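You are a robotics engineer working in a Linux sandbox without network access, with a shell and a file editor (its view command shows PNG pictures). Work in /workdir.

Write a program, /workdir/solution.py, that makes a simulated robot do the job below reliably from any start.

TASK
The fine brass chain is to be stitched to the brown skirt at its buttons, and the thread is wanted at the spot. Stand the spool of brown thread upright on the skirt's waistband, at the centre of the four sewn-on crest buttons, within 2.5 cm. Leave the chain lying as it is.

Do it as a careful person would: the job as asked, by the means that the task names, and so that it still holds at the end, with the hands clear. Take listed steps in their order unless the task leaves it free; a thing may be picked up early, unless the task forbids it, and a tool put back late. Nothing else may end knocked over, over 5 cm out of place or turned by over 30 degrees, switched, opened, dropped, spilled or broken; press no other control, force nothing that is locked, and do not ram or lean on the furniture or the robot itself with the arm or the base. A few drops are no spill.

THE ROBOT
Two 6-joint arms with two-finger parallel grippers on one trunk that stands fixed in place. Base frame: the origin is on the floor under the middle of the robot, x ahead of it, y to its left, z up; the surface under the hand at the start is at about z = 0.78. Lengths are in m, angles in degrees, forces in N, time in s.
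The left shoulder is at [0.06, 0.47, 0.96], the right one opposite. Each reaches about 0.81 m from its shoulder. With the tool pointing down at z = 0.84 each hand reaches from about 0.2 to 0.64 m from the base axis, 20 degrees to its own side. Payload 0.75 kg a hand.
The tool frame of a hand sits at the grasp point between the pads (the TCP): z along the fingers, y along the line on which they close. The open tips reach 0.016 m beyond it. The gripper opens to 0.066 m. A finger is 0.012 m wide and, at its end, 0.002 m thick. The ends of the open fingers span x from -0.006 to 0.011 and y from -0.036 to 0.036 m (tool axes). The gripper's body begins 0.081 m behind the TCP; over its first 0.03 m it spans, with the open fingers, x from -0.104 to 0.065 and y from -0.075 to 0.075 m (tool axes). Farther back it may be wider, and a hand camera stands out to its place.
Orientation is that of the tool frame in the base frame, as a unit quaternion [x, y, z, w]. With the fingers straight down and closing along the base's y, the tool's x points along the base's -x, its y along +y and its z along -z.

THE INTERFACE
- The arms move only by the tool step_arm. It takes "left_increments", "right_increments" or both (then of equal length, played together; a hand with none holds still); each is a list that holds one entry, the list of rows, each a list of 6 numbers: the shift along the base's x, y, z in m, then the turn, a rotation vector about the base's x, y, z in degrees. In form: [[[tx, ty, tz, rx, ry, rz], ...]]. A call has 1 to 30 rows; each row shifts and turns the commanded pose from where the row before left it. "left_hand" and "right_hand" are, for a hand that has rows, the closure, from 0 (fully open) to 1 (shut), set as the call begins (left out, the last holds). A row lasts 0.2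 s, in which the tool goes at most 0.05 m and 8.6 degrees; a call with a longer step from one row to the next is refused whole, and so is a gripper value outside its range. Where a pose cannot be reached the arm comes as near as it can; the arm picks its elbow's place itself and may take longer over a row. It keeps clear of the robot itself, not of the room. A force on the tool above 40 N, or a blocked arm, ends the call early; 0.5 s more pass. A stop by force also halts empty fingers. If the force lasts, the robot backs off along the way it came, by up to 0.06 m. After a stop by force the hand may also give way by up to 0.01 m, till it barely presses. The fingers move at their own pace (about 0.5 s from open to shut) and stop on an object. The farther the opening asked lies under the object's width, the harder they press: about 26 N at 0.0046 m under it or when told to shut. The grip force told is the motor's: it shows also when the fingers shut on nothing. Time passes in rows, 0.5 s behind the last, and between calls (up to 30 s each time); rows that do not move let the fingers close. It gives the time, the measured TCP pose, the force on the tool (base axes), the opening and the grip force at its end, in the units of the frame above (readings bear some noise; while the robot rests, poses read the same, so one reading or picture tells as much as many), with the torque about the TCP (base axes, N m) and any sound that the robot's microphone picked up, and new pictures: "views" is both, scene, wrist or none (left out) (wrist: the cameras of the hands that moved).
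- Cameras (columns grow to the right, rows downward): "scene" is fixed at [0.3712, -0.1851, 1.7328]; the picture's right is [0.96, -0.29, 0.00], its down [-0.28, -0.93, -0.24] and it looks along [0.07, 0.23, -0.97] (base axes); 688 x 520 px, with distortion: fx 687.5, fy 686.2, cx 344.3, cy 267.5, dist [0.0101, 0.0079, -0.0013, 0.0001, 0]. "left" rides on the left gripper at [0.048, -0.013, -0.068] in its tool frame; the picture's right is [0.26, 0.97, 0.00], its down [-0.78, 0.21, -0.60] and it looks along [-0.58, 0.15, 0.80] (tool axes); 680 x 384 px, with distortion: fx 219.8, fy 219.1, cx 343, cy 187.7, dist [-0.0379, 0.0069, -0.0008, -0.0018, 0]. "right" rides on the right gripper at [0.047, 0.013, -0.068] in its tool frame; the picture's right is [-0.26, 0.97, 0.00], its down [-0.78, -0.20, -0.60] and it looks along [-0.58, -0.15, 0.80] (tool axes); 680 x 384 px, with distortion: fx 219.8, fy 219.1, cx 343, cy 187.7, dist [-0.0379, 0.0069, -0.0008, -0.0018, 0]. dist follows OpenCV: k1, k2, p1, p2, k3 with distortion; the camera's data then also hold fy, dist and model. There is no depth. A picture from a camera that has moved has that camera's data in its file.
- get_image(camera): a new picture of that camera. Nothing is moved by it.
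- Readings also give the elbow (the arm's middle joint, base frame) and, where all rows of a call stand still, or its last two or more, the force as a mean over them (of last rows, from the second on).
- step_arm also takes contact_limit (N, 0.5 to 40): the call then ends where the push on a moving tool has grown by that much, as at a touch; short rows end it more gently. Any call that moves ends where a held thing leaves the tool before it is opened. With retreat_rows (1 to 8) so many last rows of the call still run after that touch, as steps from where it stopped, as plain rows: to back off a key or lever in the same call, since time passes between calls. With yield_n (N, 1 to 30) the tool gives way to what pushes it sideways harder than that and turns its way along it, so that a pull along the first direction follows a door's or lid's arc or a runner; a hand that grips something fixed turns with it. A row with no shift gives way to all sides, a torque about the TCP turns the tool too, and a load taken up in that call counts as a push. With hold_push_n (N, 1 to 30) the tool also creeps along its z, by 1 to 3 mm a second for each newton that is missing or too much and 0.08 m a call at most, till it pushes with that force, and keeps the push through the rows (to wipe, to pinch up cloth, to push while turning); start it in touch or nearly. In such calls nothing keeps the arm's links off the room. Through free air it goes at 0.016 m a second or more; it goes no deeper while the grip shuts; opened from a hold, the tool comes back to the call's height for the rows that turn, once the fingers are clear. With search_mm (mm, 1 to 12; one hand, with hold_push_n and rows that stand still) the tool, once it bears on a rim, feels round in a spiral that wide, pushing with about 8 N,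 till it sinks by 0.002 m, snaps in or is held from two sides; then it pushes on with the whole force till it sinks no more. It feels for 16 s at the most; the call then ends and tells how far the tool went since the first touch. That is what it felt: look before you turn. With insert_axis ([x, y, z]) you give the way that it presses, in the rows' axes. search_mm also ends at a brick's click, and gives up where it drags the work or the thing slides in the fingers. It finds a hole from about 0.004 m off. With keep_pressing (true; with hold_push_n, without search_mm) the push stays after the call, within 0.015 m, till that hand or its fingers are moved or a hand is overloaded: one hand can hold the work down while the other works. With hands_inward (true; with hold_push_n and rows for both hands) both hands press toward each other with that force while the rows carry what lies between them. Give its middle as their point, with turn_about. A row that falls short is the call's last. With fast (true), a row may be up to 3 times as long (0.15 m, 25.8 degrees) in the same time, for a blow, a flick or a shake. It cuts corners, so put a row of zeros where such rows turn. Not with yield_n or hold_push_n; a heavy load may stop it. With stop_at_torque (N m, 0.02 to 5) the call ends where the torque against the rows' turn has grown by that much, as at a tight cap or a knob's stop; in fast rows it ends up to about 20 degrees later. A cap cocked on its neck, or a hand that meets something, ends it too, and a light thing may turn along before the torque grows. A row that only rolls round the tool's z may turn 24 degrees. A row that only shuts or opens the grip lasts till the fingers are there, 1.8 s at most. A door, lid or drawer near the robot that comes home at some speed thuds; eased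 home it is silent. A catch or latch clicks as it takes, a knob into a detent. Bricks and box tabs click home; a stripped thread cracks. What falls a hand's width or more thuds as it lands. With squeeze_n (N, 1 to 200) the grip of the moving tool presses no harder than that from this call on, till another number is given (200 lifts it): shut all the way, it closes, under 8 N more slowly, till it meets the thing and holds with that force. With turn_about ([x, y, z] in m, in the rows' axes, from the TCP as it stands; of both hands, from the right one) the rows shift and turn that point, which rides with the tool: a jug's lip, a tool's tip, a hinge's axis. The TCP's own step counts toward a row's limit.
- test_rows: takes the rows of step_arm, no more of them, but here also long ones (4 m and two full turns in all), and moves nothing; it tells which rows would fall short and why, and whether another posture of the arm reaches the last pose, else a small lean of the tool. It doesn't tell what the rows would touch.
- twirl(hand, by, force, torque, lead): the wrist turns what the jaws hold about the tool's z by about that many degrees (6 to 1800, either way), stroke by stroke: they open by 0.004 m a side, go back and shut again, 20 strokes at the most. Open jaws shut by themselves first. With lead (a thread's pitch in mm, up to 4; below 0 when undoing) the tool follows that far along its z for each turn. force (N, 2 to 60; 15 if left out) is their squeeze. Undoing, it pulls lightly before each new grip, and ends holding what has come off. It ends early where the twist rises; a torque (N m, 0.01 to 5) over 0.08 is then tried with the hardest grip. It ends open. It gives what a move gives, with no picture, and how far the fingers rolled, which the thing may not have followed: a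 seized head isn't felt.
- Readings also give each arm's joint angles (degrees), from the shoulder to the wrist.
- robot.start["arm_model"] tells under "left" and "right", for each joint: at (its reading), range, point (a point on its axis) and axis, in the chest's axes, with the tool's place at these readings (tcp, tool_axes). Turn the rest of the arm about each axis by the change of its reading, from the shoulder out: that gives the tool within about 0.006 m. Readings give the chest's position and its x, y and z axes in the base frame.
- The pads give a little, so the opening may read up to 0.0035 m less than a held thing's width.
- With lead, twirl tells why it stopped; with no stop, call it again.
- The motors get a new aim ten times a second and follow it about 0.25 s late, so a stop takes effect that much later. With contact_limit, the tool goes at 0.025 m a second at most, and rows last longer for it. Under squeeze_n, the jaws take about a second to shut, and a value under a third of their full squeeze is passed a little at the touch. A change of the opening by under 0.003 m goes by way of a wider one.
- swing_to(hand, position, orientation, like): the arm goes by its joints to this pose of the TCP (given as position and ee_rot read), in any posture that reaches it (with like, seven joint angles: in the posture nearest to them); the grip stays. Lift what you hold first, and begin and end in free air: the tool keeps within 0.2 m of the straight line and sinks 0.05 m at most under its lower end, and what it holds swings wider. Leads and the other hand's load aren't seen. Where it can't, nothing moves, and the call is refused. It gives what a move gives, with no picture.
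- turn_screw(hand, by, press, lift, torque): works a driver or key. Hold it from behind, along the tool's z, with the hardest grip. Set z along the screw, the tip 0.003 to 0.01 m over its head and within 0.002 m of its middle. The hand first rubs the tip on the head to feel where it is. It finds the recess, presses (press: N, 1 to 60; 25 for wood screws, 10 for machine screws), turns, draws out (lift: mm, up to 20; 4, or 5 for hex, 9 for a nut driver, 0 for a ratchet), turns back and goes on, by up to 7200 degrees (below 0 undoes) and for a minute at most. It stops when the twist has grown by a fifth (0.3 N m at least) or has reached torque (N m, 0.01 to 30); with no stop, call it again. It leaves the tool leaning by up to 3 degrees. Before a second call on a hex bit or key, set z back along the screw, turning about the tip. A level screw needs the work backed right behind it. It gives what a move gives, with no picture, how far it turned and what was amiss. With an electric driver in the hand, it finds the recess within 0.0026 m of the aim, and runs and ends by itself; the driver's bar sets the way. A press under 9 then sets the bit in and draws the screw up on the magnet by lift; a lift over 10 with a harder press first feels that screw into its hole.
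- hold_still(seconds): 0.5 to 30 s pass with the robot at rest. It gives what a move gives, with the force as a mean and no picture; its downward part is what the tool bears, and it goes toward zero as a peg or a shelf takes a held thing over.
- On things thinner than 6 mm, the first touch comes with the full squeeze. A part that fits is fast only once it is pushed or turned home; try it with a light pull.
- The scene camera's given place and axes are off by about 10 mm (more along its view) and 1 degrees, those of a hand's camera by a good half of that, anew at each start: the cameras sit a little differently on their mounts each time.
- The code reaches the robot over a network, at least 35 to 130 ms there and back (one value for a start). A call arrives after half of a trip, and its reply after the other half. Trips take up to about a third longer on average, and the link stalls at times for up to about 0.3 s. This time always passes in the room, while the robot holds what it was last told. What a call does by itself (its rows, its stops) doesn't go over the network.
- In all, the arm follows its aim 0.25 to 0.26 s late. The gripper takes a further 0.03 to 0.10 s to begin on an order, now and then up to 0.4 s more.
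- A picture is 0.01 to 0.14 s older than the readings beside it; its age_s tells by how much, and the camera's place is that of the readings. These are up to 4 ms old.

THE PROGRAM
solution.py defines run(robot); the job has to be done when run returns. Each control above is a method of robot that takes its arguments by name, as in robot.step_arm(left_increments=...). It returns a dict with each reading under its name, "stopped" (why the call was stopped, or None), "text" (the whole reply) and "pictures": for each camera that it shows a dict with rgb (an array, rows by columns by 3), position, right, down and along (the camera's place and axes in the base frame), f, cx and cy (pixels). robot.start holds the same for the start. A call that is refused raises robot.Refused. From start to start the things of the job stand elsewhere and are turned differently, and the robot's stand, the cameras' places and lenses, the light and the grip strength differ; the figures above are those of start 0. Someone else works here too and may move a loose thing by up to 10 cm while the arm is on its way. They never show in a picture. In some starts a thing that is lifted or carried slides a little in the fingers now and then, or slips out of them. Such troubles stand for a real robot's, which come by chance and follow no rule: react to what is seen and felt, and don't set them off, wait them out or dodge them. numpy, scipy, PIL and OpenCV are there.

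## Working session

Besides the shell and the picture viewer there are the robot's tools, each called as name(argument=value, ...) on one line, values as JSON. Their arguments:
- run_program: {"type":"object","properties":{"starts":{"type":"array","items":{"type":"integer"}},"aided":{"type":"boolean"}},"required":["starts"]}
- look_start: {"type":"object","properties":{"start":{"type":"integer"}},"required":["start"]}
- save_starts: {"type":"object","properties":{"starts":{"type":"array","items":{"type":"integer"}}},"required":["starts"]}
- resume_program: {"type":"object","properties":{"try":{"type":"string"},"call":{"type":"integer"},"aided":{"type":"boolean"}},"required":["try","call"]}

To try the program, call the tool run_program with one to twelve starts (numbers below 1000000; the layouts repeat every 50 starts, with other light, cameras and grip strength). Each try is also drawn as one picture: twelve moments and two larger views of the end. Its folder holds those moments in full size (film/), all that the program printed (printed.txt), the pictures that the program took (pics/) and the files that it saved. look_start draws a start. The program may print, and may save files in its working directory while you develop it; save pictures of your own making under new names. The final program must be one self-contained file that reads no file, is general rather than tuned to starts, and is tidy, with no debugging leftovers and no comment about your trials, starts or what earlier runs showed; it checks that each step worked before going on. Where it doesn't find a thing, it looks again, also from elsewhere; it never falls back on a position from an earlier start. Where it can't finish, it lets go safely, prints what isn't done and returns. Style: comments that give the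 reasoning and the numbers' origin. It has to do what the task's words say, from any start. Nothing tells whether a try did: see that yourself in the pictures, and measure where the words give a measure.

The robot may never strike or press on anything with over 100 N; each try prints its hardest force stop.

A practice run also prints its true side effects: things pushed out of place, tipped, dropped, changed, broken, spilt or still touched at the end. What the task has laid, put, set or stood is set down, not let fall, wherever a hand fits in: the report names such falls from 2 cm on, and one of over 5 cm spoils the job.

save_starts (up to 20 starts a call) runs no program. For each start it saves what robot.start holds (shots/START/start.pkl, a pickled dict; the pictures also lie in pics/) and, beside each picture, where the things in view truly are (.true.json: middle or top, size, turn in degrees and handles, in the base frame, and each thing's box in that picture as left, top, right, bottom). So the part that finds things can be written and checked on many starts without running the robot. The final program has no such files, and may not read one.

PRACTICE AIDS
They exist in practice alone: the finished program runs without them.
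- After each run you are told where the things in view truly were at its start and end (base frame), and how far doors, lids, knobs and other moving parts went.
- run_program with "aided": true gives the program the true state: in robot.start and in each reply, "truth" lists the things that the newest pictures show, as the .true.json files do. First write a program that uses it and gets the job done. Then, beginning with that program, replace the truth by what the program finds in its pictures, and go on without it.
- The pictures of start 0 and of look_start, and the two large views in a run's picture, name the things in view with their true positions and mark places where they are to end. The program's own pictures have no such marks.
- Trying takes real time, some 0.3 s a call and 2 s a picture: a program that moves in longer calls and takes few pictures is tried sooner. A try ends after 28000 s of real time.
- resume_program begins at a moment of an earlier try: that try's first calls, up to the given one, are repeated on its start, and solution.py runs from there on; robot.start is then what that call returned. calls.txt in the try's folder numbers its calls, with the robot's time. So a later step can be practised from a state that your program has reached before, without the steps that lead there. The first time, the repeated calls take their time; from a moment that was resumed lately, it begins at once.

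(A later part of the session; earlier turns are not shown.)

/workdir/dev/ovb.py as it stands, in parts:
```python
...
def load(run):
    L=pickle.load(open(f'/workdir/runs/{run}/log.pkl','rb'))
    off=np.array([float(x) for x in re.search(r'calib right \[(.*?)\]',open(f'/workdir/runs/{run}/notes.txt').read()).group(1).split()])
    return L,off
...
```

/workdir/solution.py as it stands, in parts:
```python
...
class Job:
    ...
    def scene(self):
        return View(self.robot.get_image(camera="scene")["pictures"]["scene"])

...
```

run_program(starts=[40,41,42,43,44,45,46,47,48,49])

```text
start 40: the program ran to its end; ended at 74 s after 44 calls; force stops 0; side effects: none; picture: runs/042_start40/film.png
truly, at the start (base frame, m): thread spool middle [0.36, 0.019, 0.801], turned -25.0 degrees; gathered skirt middle [0.742, -0.105, 0.786], its own corners [[0.598, 0.048, 0.789], [0.614, -0.262, 0.789], [0.997, -0.377, 0.783], [0.99, 0.156, 0.783]], 100% lying open; fine brass chain middle [0.668, -0.038, 0.788]; spare crest button middle [0.515, 0.26, 0.785], turned 40.0 degrees; spare crest button middle [0.53, 0.3, 0.785], turned -70.0 degrees; sewn crest button middle [0.62, -0.061, 0.786], turned -89.0 degrees; spare crest button middle [0.585, 0.31, 0.785], turned -150.0 degrees; sewn crest button middle [0.655, -0.059, 0.786], turned -58.0 degrees; sewn crest button middle [0.627, -0.155, 0.787], turned -93.0 degrees; chain-nose pliers middle [0.714, 0.014, 0.788], turned -103.0 degrees
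truly, at the end (base frame, m): thread spool middle [0.651, -0.105, 0.805], turned -74.0 degrees; gathered skirt middle [0.742, -0.105, 0.786], its own corners [[0.598, 0.048, 0.789], [0.614, -0.262, 0.789], [0.997, -0.377, 0.783], [0.99, 0.156, 0.783]], 100% lying open; fine brass chain middle [0.668, -0.038, 0.788]; spare crest button middle [0.515, 0.26, 0.785], turned 40.0 degrees; spare crest button middle [0.53, 0.3, 0.785], turned -70.0 degrees; spare crest button middle [0.585, 0.31, 0.785], turned -150.0 degrees; white dish middle [0.54, 0.46, 0.79], turned -90.0 degrees; large cog charm middle [0.585, -0.485, 0.783], turned -90.0 degrees; sewn crest button middle [0.627, -0.155, 0.787], turned -93.0 degrees; small cog charm middle [0.61, -0.518, 0.783], turned -65.0 degrees
truly, parts that move: chain-nose pliers grip turns from 17 (shut) to 0 (open) degrees: 17 at the start, 17 to 17 on the way, 17 at the end; chain-nose pliers grip turns from 21 (shut) to 0 (open) degrees: 20.8 at the start, 20.8 to 20.8 on the way, 20.8 at the end; chain-nose pliers grip turns from 21 (shut) to 0 (open) degrees: 20.8 at the start, 20.8 to 20.8 on the way, 20.8 at the end
Done: the spool stands 11 mm from the buttons' centre.

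start 41: the program ran to its end; ended at 70 s after 41 calls; force stops 0; side effects: none; picture: runs/042_start41/film.png
truly, at the start (base frame, m): thread spool middle [0.358, -0.03, 0.801], turned 95.0 degrees; gathered skirt middle [0.742, -0.105, 0.786], its own corners [[0.598, 0.048, 0.789], [0.614, -0.262, 0.789], [0.997, -0.377, 0.783], [0.99, 0.156, 0.783]], 100% lying open; fine brass chain middle [0.668, -0.038, 0.788]; spare crest button middle [0.515, 0.26, 0.785], turned 40.0 degrees; sewn crest button middle [0.62, -0.061, 0.786], turned -89.0 degrees; spare crest button middle [0.585, 0.31, 0.785], turned -150.0 degrees; sewn crest button middle [0.627, -0.155, 0.787], turned -93.0 degrees; sewn crest button middle [0.655, -0.059, 0.786], turned -58.0 degrees; sewn crest button middle [0.661, -0.154, 0.786], turned -97.0 degrees
truly, at the end (base frame, m): thread spool middle [0.65, -0.104, 0.805], turned 57.0 degrees; gathered skirt middle [0.742, -0.105, 0.786], its own corners [[0.598, 0.048, 0.789], [0.614, -0.262, 0.789], [0.997, -0.377, 0.783], [0.99, 0.156, 0.783]], 100% lying open; fine brass chain middle [0.668, -0.038, 0.788]; spare crest button middle [0.515, 0.26, 0.785], turned 40.0 degrees; spare crest button middle [0.585, 0.31, 0.785], turned -150.0 degrees; white dish middle [0.54, 0.46, 0.79], turned -90.0 degrees; large cog charm middle [0.585, -0.485, 0.783], turned -90.0 degrees; sewn crest button middle [0.627, -0.155, 0.787], turned -93.0 degrees
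truly, parts that move: chain-nose pliers grip turns from 21 (shut) to 0 (open) degrees: 20.8 at the start, 20.8 to 20.8 on the way, 20.8 at the end; chain-nose pliers grip turns from 17 (shut) to 0 (open) degrees: 17 at the start, 17 to 17 on the way, 17 at the end; chain-nose pliers grip turns from 21 (shut) to 0 (open) degrees: 20.8 at the start, 20.8 to 20.8 on the way, 20.8 at the end
Done: the spool stands 9 mm from the buttons' centre.

start 42: the program ran to its end; ended at 71 s after 43 calls; force stops 0; side effects: none; picture: runs/042_start42/film.png
truly, at the start (base frame, m): thread spool middle [0.316, -0.01, 0.801], turned -94.0 degrees; gathered skirt middle [0.742, -0.155, 0.786], its own corners [[0.598, -0.002, 0.789], [0.614, -0.311, 0.789], [0.997, -0.427, 0.783], [0.99, 0.106, 0.783]], 100% lying open; fine brass chain middle [0.668, -0.088, 0.788]; spare crest button middle [0.515, 0.21, 0.785], turned 40.0 degrees; spare crest button middle [0.53, 0.25, 0.785], turned -70.0 degrees; sewn crest button middle [0.627, -0.205, 0.787], turned -93.0 degrees; sewn crest button middle [0.661, -0.204, 0.786], turned -97.0 degrees; spare crest button middle [0.585, 0.26, 0.785], turned -150.0 degrees; large cog charm middle [0.585, -0.535, 0.783], turned -90.0 degrees; sewn crest button middle [0.62, -0.111, 0.786], turned -89.0 degrees; chain-nose pliers grip middle [0.714, -0.271, 0.788], turned to 20.8 degrees (shut 21.0, open 0.0); sewn crest button middle [0.655, -0.109, 0.786], turned -58.0 degrees; large cog charm middle [0.64, -0.542, 0.783], turned -40.0 degrees; chain-nose pliers middle [0.73, -0.255, 0.787], turned 135.0 degrees; chain-nose pliers middle [0.714, -0.036, 0.788], turned -103.0 degrees; chain-nose pliers grip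 middle [0.735, -0.039, 0.788], turned to 17.0 degrees (shut 17.0, open 0.0)
truly, at the end (base frame, m): thread spool middle [0.653, -0.153, 0.805], turned -142.0 degrees; gathered skirt middle [0.742, -0.155, 0.786], its own corners [[0.598, -0.002, 0.789], [0.614, -0.311, 0.789], [0.997, -0.427, 0.783], [0.99, 0.106, 0.783]], 100% lying open; fine brass chain middle [0.668, -0.088, 0.788]; spare crest button middle [0.515, 0.21, 0.785], turned 40.0 degrees; spare crest button middle [0.53, 0.25, 0.785], turned -70.0 degrees; white dish middle [0.54, 0.41, 0.79], turned -90.0 degrees; spare crest button middle [0.585, 0.26, 0.785], turned -150.0 degrees; sewn crest button middle [0.627, -0.205, 0.787], turned -93.0 degrees; sewn crest button middle [0.62, -0.111, 0.786], turned -89.0 degrees; sewn crest button middle [0.661, -0.204, 0.786], turned -97.0 degrees; large cog charm middle [0.585, -0.535, 0.783], turned -90.0 degrees
truly, parts that move: chain-nose pliers grip turns from 21 (shut) to 0 (open) degrees: 20.8 at the start, 20.8 to 20.8 on the way, 20.8 at the end; chain-nose pliers grip turns from 17 (shut) to 0 (open) degrees: 17 at the start, 17 to 17 on the way, 17 at the end; chain-nose pliers grip turns from 21 (shut) to 0 (open) degrees: 20.8 at the start, 20.8 to 20.8 on the way, 20.8 at the end; chain-nose pliers grip turns from 17 (shut) to 0 (open) degrees: 17 at the start, 17 to 17 on the way, 17 at the end
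Done: the spool stands 13 mm from the buttons' centre.

start 43: the program ran to its end; ended at 72 s after 44 calls; force stops 0; side effects: none; picture: runs/042_start43/film.png
truly, at the start (base frame, m): thread spool middle [0.398, 0.077, 0.801], turned -135.0 degrees; gathered skirt middle [0.742, -0.105, 0.786], its own corners [[0.598, 0.048, 0.789], [0.614, -0.262, 0.789], [0.997, -0.377, 0.783], [0.99, 0.156, 0.783]], 100% lying open; fine brass chain middle [0.668, -0.038, 0.788]; spare crest button middle [0.515, 0.26, 0.785], turned 40.0 degrees; spare crest button middle [0.53, 0.3, 0.785], turned -70.0 degrees; sewn crest button middle [0.627, -0.155, 0.787], turned -93.0 degrees; sewn crest button middle [0.62, -0.061, 0.786], turned -89.0 degrees; sewn crest button middle [0.661, -0.154, 0.786], turned -97.0 degrees; spare crest button middle [0.585, 0.31, 0.785], turned -150.0 degrees; sewn crest button middle [0.655, -0.059, 0.786], turned -58.0 degrees; chain-nose pliers grip middle [0.714, -0.222, 0.788], turned to 20.8 degrees (shut 21.0, open 0.0); chain-nose pliers middle [0.73, -0.205, 0.787], turned 135.0 degrees; chain-nose pliers middle [0.714, 0.014, 0.788], turned -103.0 degrees; large cog charm middle [0.585, -0.485, 0.783], turned -90.0 degrees; white dish middle [0.54, 0.46, 0.79], turned -90.0 degrees; marking chalk middle [0.723, 0.283, 0.786], turned -70.0 degrees
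truly, at the end (base frame, m): thread spool middle [0.648, -0.108, 0.805], turned -167.0 degrees; gathered skirt middle [0.742, -0.105, 0.786], its own corners [[0.598, 0.048, 0.789], [0.614, -0.262, 0.789], [0.997, -0.377, 0.783], [0.99, 0.156, 0.783]], 100% lying open; fine brass chain middle [0.668, -0.038, 0.788]; spare crest button middle [0.515, 0.26, 0.785], turned 40.0 degrees; spare crest button middle [0.53, 0.3, 0.785], turned -70.0 degrees; spare crest button middle [0.585, 0.31, 0.785], turned -150.0 degrees; white dish middle [0.54, 0.46, 0.79], turned -90.0 degrees; large cog charm middle [0.585, -0.485, 0.783], turned -90.0 degrees; sewn crest button middle [0.627, -0.155, 0.787], turned -93.0 degrees; small cog charm middle [0.61, -0.518, 0.783], turned -65.0 degrees
truly, parts that move: chain-nose pliers grip turns from 21 (shut) to 0 (open) degrees: 20.8 at the start, 20.8 to 20.8 on the way, 20.8 at the end; chain-nose pliers grip turns from 21 (shut) to 0 (open) degrees: 20.8 at the start, 20.8 to 20.8 on the way, 20.8 at the end; chain-nose pliers grip turns from 17 (shut) to 0 (open) degrees: 17 at the start, 17 to 17 on the way, 17 at the end; chain-nose pliers grip turns from 17 (shut) to 0 (open) degrees: 17 at the start, 17 to 17 on the way, 17 at the end
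Done: the spool stands 6 mm from the buttons' centre.

start 44: the program ran to its end; ended at 74 s after 44 calls; force stops 0; side effects: none; picture: runs/042_start44/film.png
truly, at the start (base frame, m): thread spool middle [0.382, 0.004, 0.801], turned -92.0 degrees; gathered skirt middle [0.742, -0.155, 0.786], its own corners [[0.598, -0.002, 0.789], [0.614, -0.312, 0.789], [0.997, -0.427, 0.783], [0.99, 0.106, 0.783]], 100% lying open; fine brass chain middle [0.668, -0.088, 0.788]; spare crest button middle [0.515, 0.21, 0.785], turned 40.0 degrees; spare crest button middle [0.53, 0.25, 0.785], turned -70.0 degrees; spare crest button middle [0.585, 0.26, 0.785], turned -150.0 degrees; sewn crest button middle [0.62, -0.111, 0.786], turned -89.0 degrees; sewn crest button middle [0.627, -0.205, 0.787], turned -93.0 degrees; sewn crest button middle [0.655, -0.109, 0.786], turned -58.0 degrees; sewn crest button middle [0.661, -0.204, 0.786], turned -97.0 degrees; white dish middle [0.54, 0.41, 0.79], turned -90.0 degrees; chain-nose pliers middle [0.714, -0.036, 0.788], turned -103.0 degrees; marking chalk middle [0.723, 0.233, 0.786], turned -70.0 degrees
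truly, at the end (base frame, m): thread spool middle [0.649, -0.152, 0.805], turned -139.0 degrees; gathered skirt middle [0.742, -0.155, 0.786], its own corners [[0.598, -0.002, 0.789], [0.614, -0.312, 0.789], [0.997, -0.427, 0.783], [0.99, 0.106, 0.783]], 100% lying open; fine brass chain middle [0.668, -0.088, 0.788]; spare crest button middle [0.515, 0.21, 0.785], turned 40.0 degrees; spare crest button middle [0.53, 0.25, 0.785], turned -70.0 degrees; white dish middle [0.54, 0.41, 0.79], turned -90.0 degrees; spare crest button middle [0.585, 0.26, 0.785], turned -150.0 degrees; sewn crest button middle [0.627, -0.205, 0.787], turned -93.0 degrees; sewn crest button middle [0.62, -0.111, 0.786], turned -89.0 degrees; sewn crest button middle [0.661, -0.204, 0.786], turned -97.0 degrees; large cog charm middle [0.585, -0.535, 0.783], turned -90.0 degrees
truly, parts that move: chain-nose pliers grip turns from 17 (shut) to 0 (open) degrees: 17 at the start, 17 to 17 on the way, 17 at the end; chain-nose pliers grip turns from 21 (shut) to 0 (open) degrees: 20.8 at the start, 20.8 to 20.8 on the way, 20.8 at the end; chain-nose pliers grip turns from 21 (shut) to 0 (open) degrees: 20.8 at the start, 20.8 to 20.8 on the way, 20.8 at the end
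Done: the spool stands 10 mm from the buttons' centre.

start 45: the program ran to its end; ended at 68 s after 42 calls; force stops 0; side effects: none; picture: runs/042_start45/film.png
truly, at the start (base frame, m): thread spool middle [0.413, 0.038, 0.801], turned -58.0 degrees; gathered skirt middle [0.742, -0.155, 0.786], its own corners [[0.598, -0.002, 0.789], [0.614, -0.312, 0.789], [0.997, -0.427, 0.783], [0.99, 0.106, 0.783]], 100% lying open; fine brass chain middle [0.668, -0.088, 0.788]; spare crest button middle [0.515, 0.21, 0.785], turned 40.0 degrees; spare crest button middle [0.53, 0.25, 0.785], turned -70.0 degrees; spare crest button middle [0.585, 0.26, 0.785], turned -150.0 degrees; sewn crest button middle [0.627, -0.205, 0.787], turned -93.0 degrees; white dish middle [0.54, 0.41, 0.79], turned -90.0 degrees; sewn crest button middle [0.661, -0.204, 0.786], turned -97.0 degrees; sewn crest button middle [0.62, -0.111, 0.786], turned -89.0 degrees; sewn crest button middle [0.655, -0.109, 0.786], turned -58.0 degrees; marking chalk middle [0.723, 0.233, 0.786], turned -70.0 degrees; chain-nose pliers grip middle [0.714, -0.272, 0.788], turned to 20.8 degrees (shut 21.0, open 0.0); chain-nose pliers middle [0.73, -0.255, 0.787], turned 135.0 degrees; chain-nose pliers middle [0.714, -0.036, 0.788], turned -103.0 degrees; chain-nose pliers grip middle [0.735, -0.039, 0.788], turned to 17.0 degrees (shut 17.0, open 0.0)
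truly, at the end (base frame, m): thread spool middle [0.65, -0.155, 0.805], turned -94.0 degrees; gathered skirt middle [0.742, -0.155, 0.786], its own corners [[0.598, -0.002, 0.789], [0.614, -0.312, 0.789], [0.997, -0.427, 0.783], [0.99, 0.106, 0.783]], 100% lying open; fine brass chain middle [0.668, -0.088, 0.788]; spare crest button middle [0.515, 0.21, 0.785], turned 40.0 degrees; spare crest button middle [0.53, 0.25, 0.785], turned -70.0 degrees; white dish middle [0.54, 0.41, 0.79], turned -90.0 degrees; spare crest button middle [0.585, 0.26, 0.785], turned -150.0 degrees; sewn crest button middle [0.627, -0.205, 0.787], turned -93.0 degrees; large cog charm middle [0.585, -0.535, 0.783], turned -90.0 degrees; sewn crest button middle [0.62, -0.111, 0.786], turned -89.0 degrees; sewn crest button middle [0.661, -0.204, 0.786], turned -97.0 degrees
truly, parts that move: chain-nose pliers grip turns from 21 (shut) to 0 (open) degrees: 20.8 at the start, 20.8 to 20.8 on the way, 20.8 at the end; chain-nose pliers grip turns from 17 (shut) to 0 (open) degrees: 17 at the start, 17 to 17 on the way, 17 at the end; chain-nose pliers grip turns from 21 (shut) to 0 (open) degrees: 20.8 at the start, 20.8 to 20.8 on the way, 20.8 at the end
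Done: the spool stands 10 mm from the buttons' centre.

start 46: the program ran to its end; ended at 71 s after 42 calls; force stops 0; side effects: none; picture: runs/042_start46/film.png
truly, at the start (base frame, m): thread spool middle [0.424, -0.031, 0.801], turned -20.0 degrees; gathered skirt middle [0.742, -0.105, 0.786], its own corners [[0.598, 0.048, 0.789], [0.614, -0.262, 0.789], [0.997, -0.377, 0.783], [0.99, 0.156, 0.783]], 100% lying open; fine brass chain middle [0.668, -0.038, 0.788]; spare crest button middle [0.515, 0.26, 0.785], turned 40.0 degrees; spare crest button middle [0.53, 0.3, 0.785], turned -70.0 degrees; sewn crest button middle [0.627, -0.155, 0.787], turned -93.0 degrees; sewn crest button middle [0.62, -0.061, 0.786], turned -89.0 degrees; spare crest button middle [0.585, 0.31, 0.785], turned -150.0 degrees; sewn crest button middle [0.661, -0.154, 0.786], turned -97.0 degrees; sewn crest button middle [0.655, -0.059, 0.786], turned -58.0 degrees; chain-nose pliers grip middle [0.714, -0.222, 0.788], turned to 20.8 degrees (shut 21.0, open 0.0); chain-nose pliers middle [0.714, 0.014, 0.788], turned -103.0 degrees; large cog charm middle [0.585, -0.485, 0.783], turned -90.0 degrees; chain-nose pliers middle [0.73, -0.205, 0.787], turned 135.0 degrees; white dish middle [0.54, 0.46, 0.79], turned -90.0 degrees; chain-nose pliers grip middle [0.735, 0.011, 0.788], turned to 17.0 degrees (shut 17.0, open 0.0)
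truly, at the end (base frame, m): thread spool middle [0.652, -0.108, 0.806], turned -60.0 degrees; gathered skirt middle [0.742, -0.105, 0.786], its own corners [[0.598, 0.048, 0.789], [0.614, -0.262, 0.789], [0.997, -0.377, 0.783], [0.99, 0.156, 0.783]], 100% lying open; fine brass chain middle [0.668, -0.038, 0.788]; spare crest button middle [0.515, 0.26, 0.785], turned 40.0 degrees; spare crest button middle [0.53, 0.3, 0.785], turned -70.0 degrees; white dish middle [0.54, 0.46, 0.79], turned -90.0 degrees; spare crest button middle [0.585, 0.31, 0.785], turned -150.0 degrees; large cog charm middle [0.585, -0.485, 0.783], turned -90.0 degrees; sewn crest button middle [0.627, -0.155, 0.787], turned -93.0 degrees; small cog charm middle [0.61, -0.518, 0.783], turned -65.0 degrees
truly, parts that move: chain-nose pliers grip turns from 21 (shut) to 0 (open) degrees: 20.8 at the start, 20.8 to 20.8 on the way, 20.8 at the end; chain-nose pliers grip turns from 17 (shut) to 0 (open) degrees: 17 at the start, 17 to 17 on the way, 17 at the end; chain-nose pliers grip turns from 21 (shut) to 0 (open) degrees: 20.8 at the start, 20.8 to 20.8 on the way, 20.8 at the end
Done: the spool stands 11 mm from the buttons' centre.

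start 47: the program ran to its end; ended at 71 s after 41 calls; force stops 0; side effects: none; picture: runs/042_start47/film.png
truly, at the start (base frame, m): thread spool middle [0.441, -0.007, 0.801], turned 17.0 degrees; gathered skirt middle [0.792, -0.155, 0.786], its own corners [[0.648, -0.002, 0.789], [0.664, -0.312, 0.789], [1.047, -0.427, 0.783], [1.04, 0.105, 0.783]], 100% lying open; fine brass chain middle [0.718, -0.088, 0.788]; spare crest button middle [0.565, 0.21, 0.785], turned 40.0 degrees; spare crest button middle [0.58, 0.25, 0.785], turned -70.0 degrees; sewn crest button middle [0.677, -0.205, 0.787], turned -93.0 degrees; sewn crest button middle [0.67, -0.111, 0.786], turned -89.0 degrees; sewn crest button middle [0.711, -0.204, 0.786], turned -97.0 degrees; sewn crest button middle [0.705, -0.11, 0.786], turned -58.0 degrees; spare crest button middle [0.635, 0.26, 0.785], turned -150.0 degrees
truly, at the end (base frame, m): thread spool middle [0.702, -0.159, 0.805], turned -33.0 degrees; gathered skirt middle [0.792, -0.155, 0.786], its own corners [[0.648, -0.002, 0.789], [0.664, -0.312, 0.789], [1.047, -0.427, 0.783], [1.04, 0.105, 0.783]], 100% lying open; fine brass chain middle [0.718, -0.088, 0.788]; spare crest button middle [0.565, 0.21, 0.785], turned 40.0 degrees; spare crest button middle [0.58, 0.25, 0.785], turned -70.0 degrees; spare crest button middle [0.635, 0.26, 0.785], turned -150.0 degrees
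truly, parts that move: chain-nose pliers grip turns from 17 (shut) to 0 (open) degrees: 17 at the start, 17 to 17 on the way, 17 at the end; chain-nose pliers grip turns from 21 (shut) to 0 (open) degrees: 20.8 at the start, 20.8 to 20.8 on the way, 20.8 at the end; chain-nose pliers grip turns from 21 (shut) to 0 (open) degrees: 20.8 at the start, 20.8 to 20.8 on the way, 20.8 at the end
Done: the spool stands 11 mm from the buttons' centre.

start 48: the program ran to its end; ended at 72 s after 42 calls; force stops 0; side effects: none; picture: runs/042_start48/film.png
truly, at the start (base frame, m): thread spool middle [0.403, -0.024, 0.801], turned 127.0 degrees; gathered skirt middle [0.742, -0.105, 0.786], its own corners [[0.598, 0.048, 0.789], [0.614, -0.262, 0.789], [0.997, -0.377, 0.783], [0.99, 0.156, 0.783]], 100% lying open; fine brass chain middle [0.668, -0.038, 0.788]; spare crest button middle [0.515, 0.26, 0.785], turned 40.0 degrees; sewn crest button middle [0.627, -0.155, 0.787], turned -93.0 degrees; sewn crest button middle [0.62, -0.061, 0.786], turned -89.0 degrees; sewn crest button middle [0.661, -0.154, 0.786], turned -97.0 degrees; spare crest button middle [0.585, 0.31, 0.785], turned -150.0 degrees; large cog charm middle [0.585, -0.485, 0.783], turned -90.0 degrees; sewn crest button middle [0.655, -0.059, 0.786], turned -58.0 degrees; chain-nose pliers grip middle [0.714, -0.222, 0.788], turned to 20.8 degrees (shut 21.0, open 0.0); chain-nose pliers middle [0.73, -0.205, 0.787], turned 135.0 degrees; chain-nose pliers middle [0.714, 0.014, 0.788], turned -103.0 degrees; small cog charm middle [0.61, -0.518, 0.783], turned -65.0 degrees; large cog charm middle [0.64, -0.492, 0.783], turned -40.0 degrees; chain-nose pliers grip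 middle [0.735, 0.011, 0.788], turned to 17.0 degrees (shut 17.0, open 0.0)
truly, at the end (base frame, m): thread spool middle [0.651, -0.106, 0.805], turned 88.0 degrees; gathered skirt middle [0.742, -0.105, 0.786], its own corners [[0.598, 0.048, 0.789], [0.614, -0.262, 0.789], [0.997, -0.377, 0.783], [0.99, 0.156, 0.783]], 100% lying open; fine brass chain middle [0.668, -0.038, 0.788]; spare crest button middle [0.515, 0.26, 0.785], turned 40.0 degrees; white dish middle [0.54, 0.46, 0.79], turned -90.0 degrees; spare crest button middle [0.585, 0.31, 0.785], turned -150.0 degrees; large cog charm middle [0.585, -0.485, 0.783], turned -90.0 degrees; sewn crest button middle [0.627, -0.155, 0.787], turned -93.0 degrees
truly, parts that move: chain-nose pliers grip turns from 21 (shut) to 0 (open) degrees: 20.8 at the start, 20.8 to 20.8 on the way, 20.8 at the end; chain-nose pliers grip turns from 17 (shut) to 0 (open) degrees: 17 at the start, 17 to 17 on the way, 17 at the end; chain-nose pliers grip turns from 21 (shut) to 0 (open) degrees: 20.8 at the start, 20.8 to 20.8 on the way, 20.8 at the end
Done: the spool stands 10 mm from the buttons' centre.

start 49: the program ran to its end; ended at 91 s after 53 calls; force stops 0; side effects: none; picture: runs/042_start49/film.png
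truly, at the start (base frame, m): thread spool middle [0.33, 0.076, 0.801], turned 53.0 degrees; gathered skirt middle [0.742, -0.105, 0.786], its own corners [[0.598, 0.048, 0.789], [0.614, -0.262, 0.789], [0.997, -0.377, 0.783], [0.99, 0.156, 0.783]], 100% lying open; fine brass chain middle [0.668, -0.038, 0.788]; sewn crest button middle [0.627, -0.155, 0.787], turned -93.0 degrees; spare crest button middle [0.515, 0.26, 0.785], turned 40.0 degrees; sewn crest button middle [0.62, -0.061, 0.786], turned -89.0 degrees; sewn crest button middle [0.661, -0.154, 0.786], turned -97.0 degrees; spare crest button middle [0.53, 0.3, 0.785], turned -70.0 degrees; sewn crest button middle [0.655, -0.059, 0.786], turned -58.0 degrees; spare crest button middle [0.585, 0.31, 0.785], turned -150.0 degrees; chain-nose pliers grip middle [0.714, -0.222, 0.788], turned to 20.8 degrees (shut 21.0, open 0.0); chain-nose pliers middle [0.73, -0.205, 0.787], turned 135.0 degrees; large cog charm middle [0.585, -0.485, 0.783], turned -90.0 degrees
truly, at the end (base frame, m): thread spool middle [0.65, -0.109, 0.805], turned 3.0 degrees; gathered skirt middle [0.742, -0.105, 0.786], its own corners [[0.598, 0.048, 0.789], [0.614, -0.262, 0.789], [0.997, -0.377, 0.783], [0.99, 0.156, 0.783]], 100% lying open; fine brass chain middle [0.668, -0.038, 0.788]; spare crest button middle [0.515, 0.26, 0.785], turned 40.0 degrees; spare crest button middle [0.53, 0.3, 0.785], turned -70.0 degrees; white dish middle [0.54, 0.46, 0.79], turned -90.0 degrees; spare crest button middle [0.585, 0.31, 0.785], turned -150.0 degrees; large cog charm middle [0.585, -0.485, 0.783], turned -90.0 degrees; sewn crest button middle [0.627, -0.155, 0.787], turned -93.0 degrees
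truly, parts that move: chain-nose pliers grip turns from 21 (shut) to 0 (open) degrees: 20.8 at the start, 20.8 to 20.8 on the way, 20.8 at the end; chain-nose pliers grip turns from 17 (shut) to 0 (open) degrees: 17 at the start, 17 to 17 on the way, 17 at the end; chain-nose pliers grip turns from 17 (shut) to 0 (open) degrees: 17 at the start, 17 to 17 on the way, 17 at the end; chain-nose pliers grip turns from 21 (shut) to 0 (open) degrees: 20.8 at the start, 20.8 to 20.8 on the way, 20.8 at the end
Trouble: the spool is no longer where it was seen.
Done: the spool stands 8 mm from the buttons' centre.
```

```bash
cd /workdir; python - <<'E'
import numpy as np, cv2, glob
B=np.array([[0.62,-0.061],[0.627,-0.155],[0.655,-0.059],[0.661,-0.154]]).mean(0)
E_={40:((0.651,-0.105),(0,0)),41:((0.65,-0.104),(0,0)),42:((0.653,-0.153),(0,-.05)),43:((0.648,-0.108),(0,0)),44:((0.649,-0.152),(0,-.05)),45:((0.65,-0.155),(0,-.05)),46:((0.652,-0.108),(0,0)),47:((0.702,-0.159),(.05,-.05)),48:((0.651,-0.106),(0,0)),49:((0.65,-0.109),(0,0))}
print({k:round(1000*float(np.linalg.norm(np.array(p)-B-o)),1) for k,(p,o) in E_.items()})
import json
ims=[]
for k,(p,o) in E_.items():
    f=sorted(glob.glob(f'runs/042_start{k}/pics/*scene.png'))[-1]; im=cv2.imread(f); c=json.load(open(f[:-4]+'.json'))
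    c=c.get('camera',c); q=(np.array([*p,0.805])-c['position']); z=q@c['along']
    u,v=int(c['cx']+c['f']*(q@c['right'])/z),int(c['cy']+c['f']*(q@c['down'])/z)
    im=cv2.resize(np.pad(im,((70,70),(70,70),(0,0)))[v:v+140,u:u+140],(280,280),interpolation=cv2.INTER_CUBIC)
    cv2.putText(im,str(k),(5,22),0,0.8,(0,255,255),2); ims.append(im)
cv2.imwrite('dev/z.png',np.vstack([np.hstack(ims[:5]),np.hstack(ims[5:])]))
E
md5sum solution.py dev/final_v2.py
```

```text
{40: 10.5, 41: 9.8, 42: 13.0, 43: 7.3, 44: 9.8, 45: 9.5, 46: 11.3, 47: 11.4, 48: 10.3, 49: 9.4}
ca6d98aa278f797645c4387da133f80b  solution.py
ca6d98aa278f797645c4387da133f80b  dev/final_v2.py
```

View /workdir/dev/z.png

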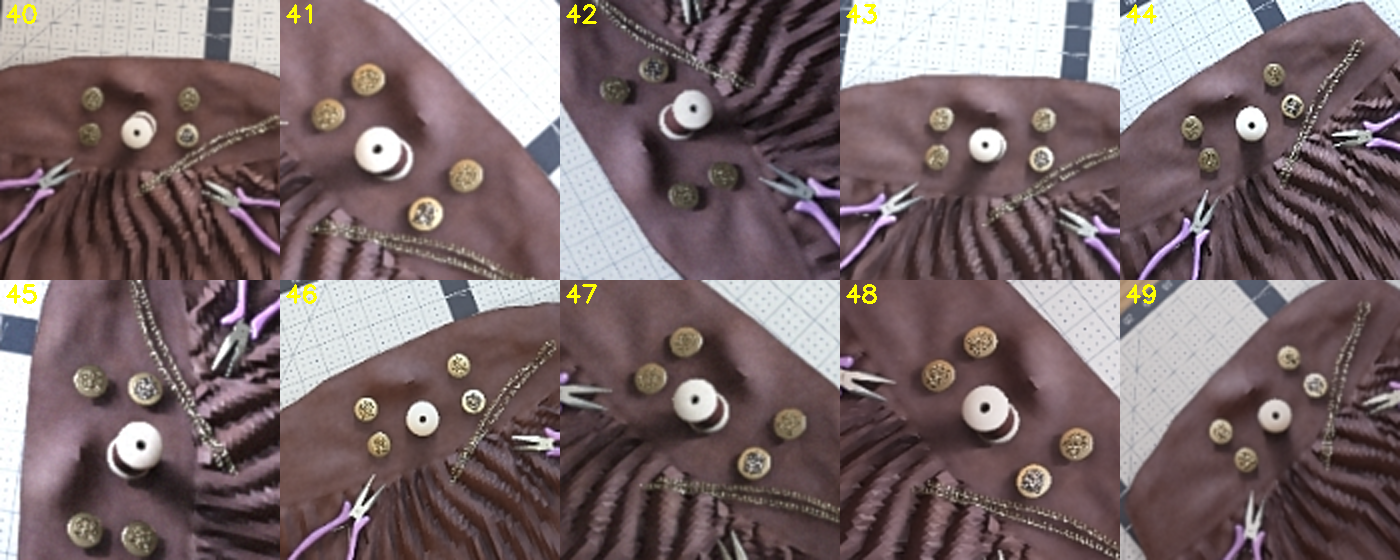

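View /workdir/runs/042_start49/film.png

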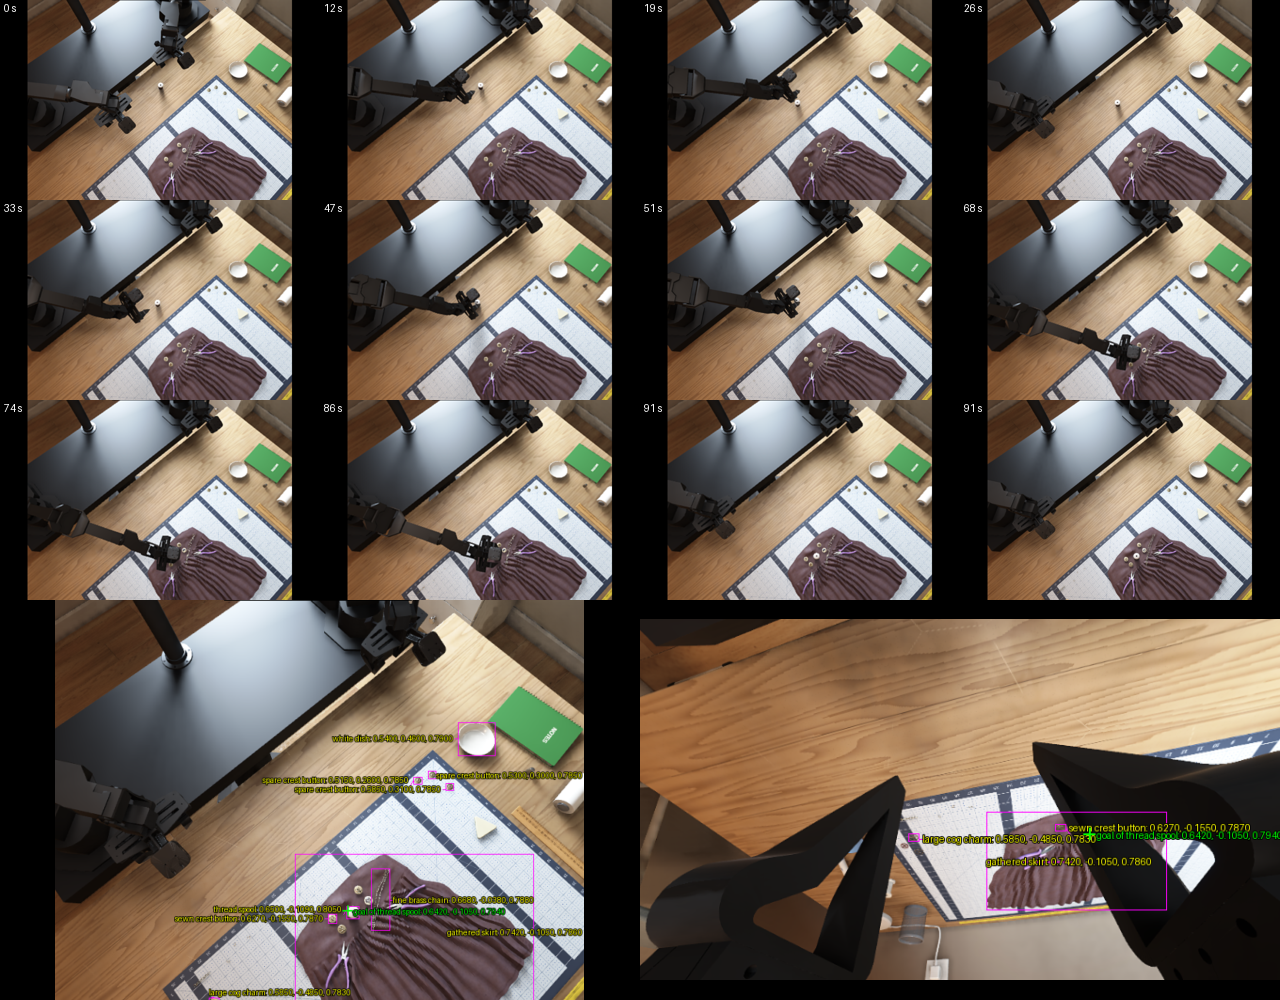

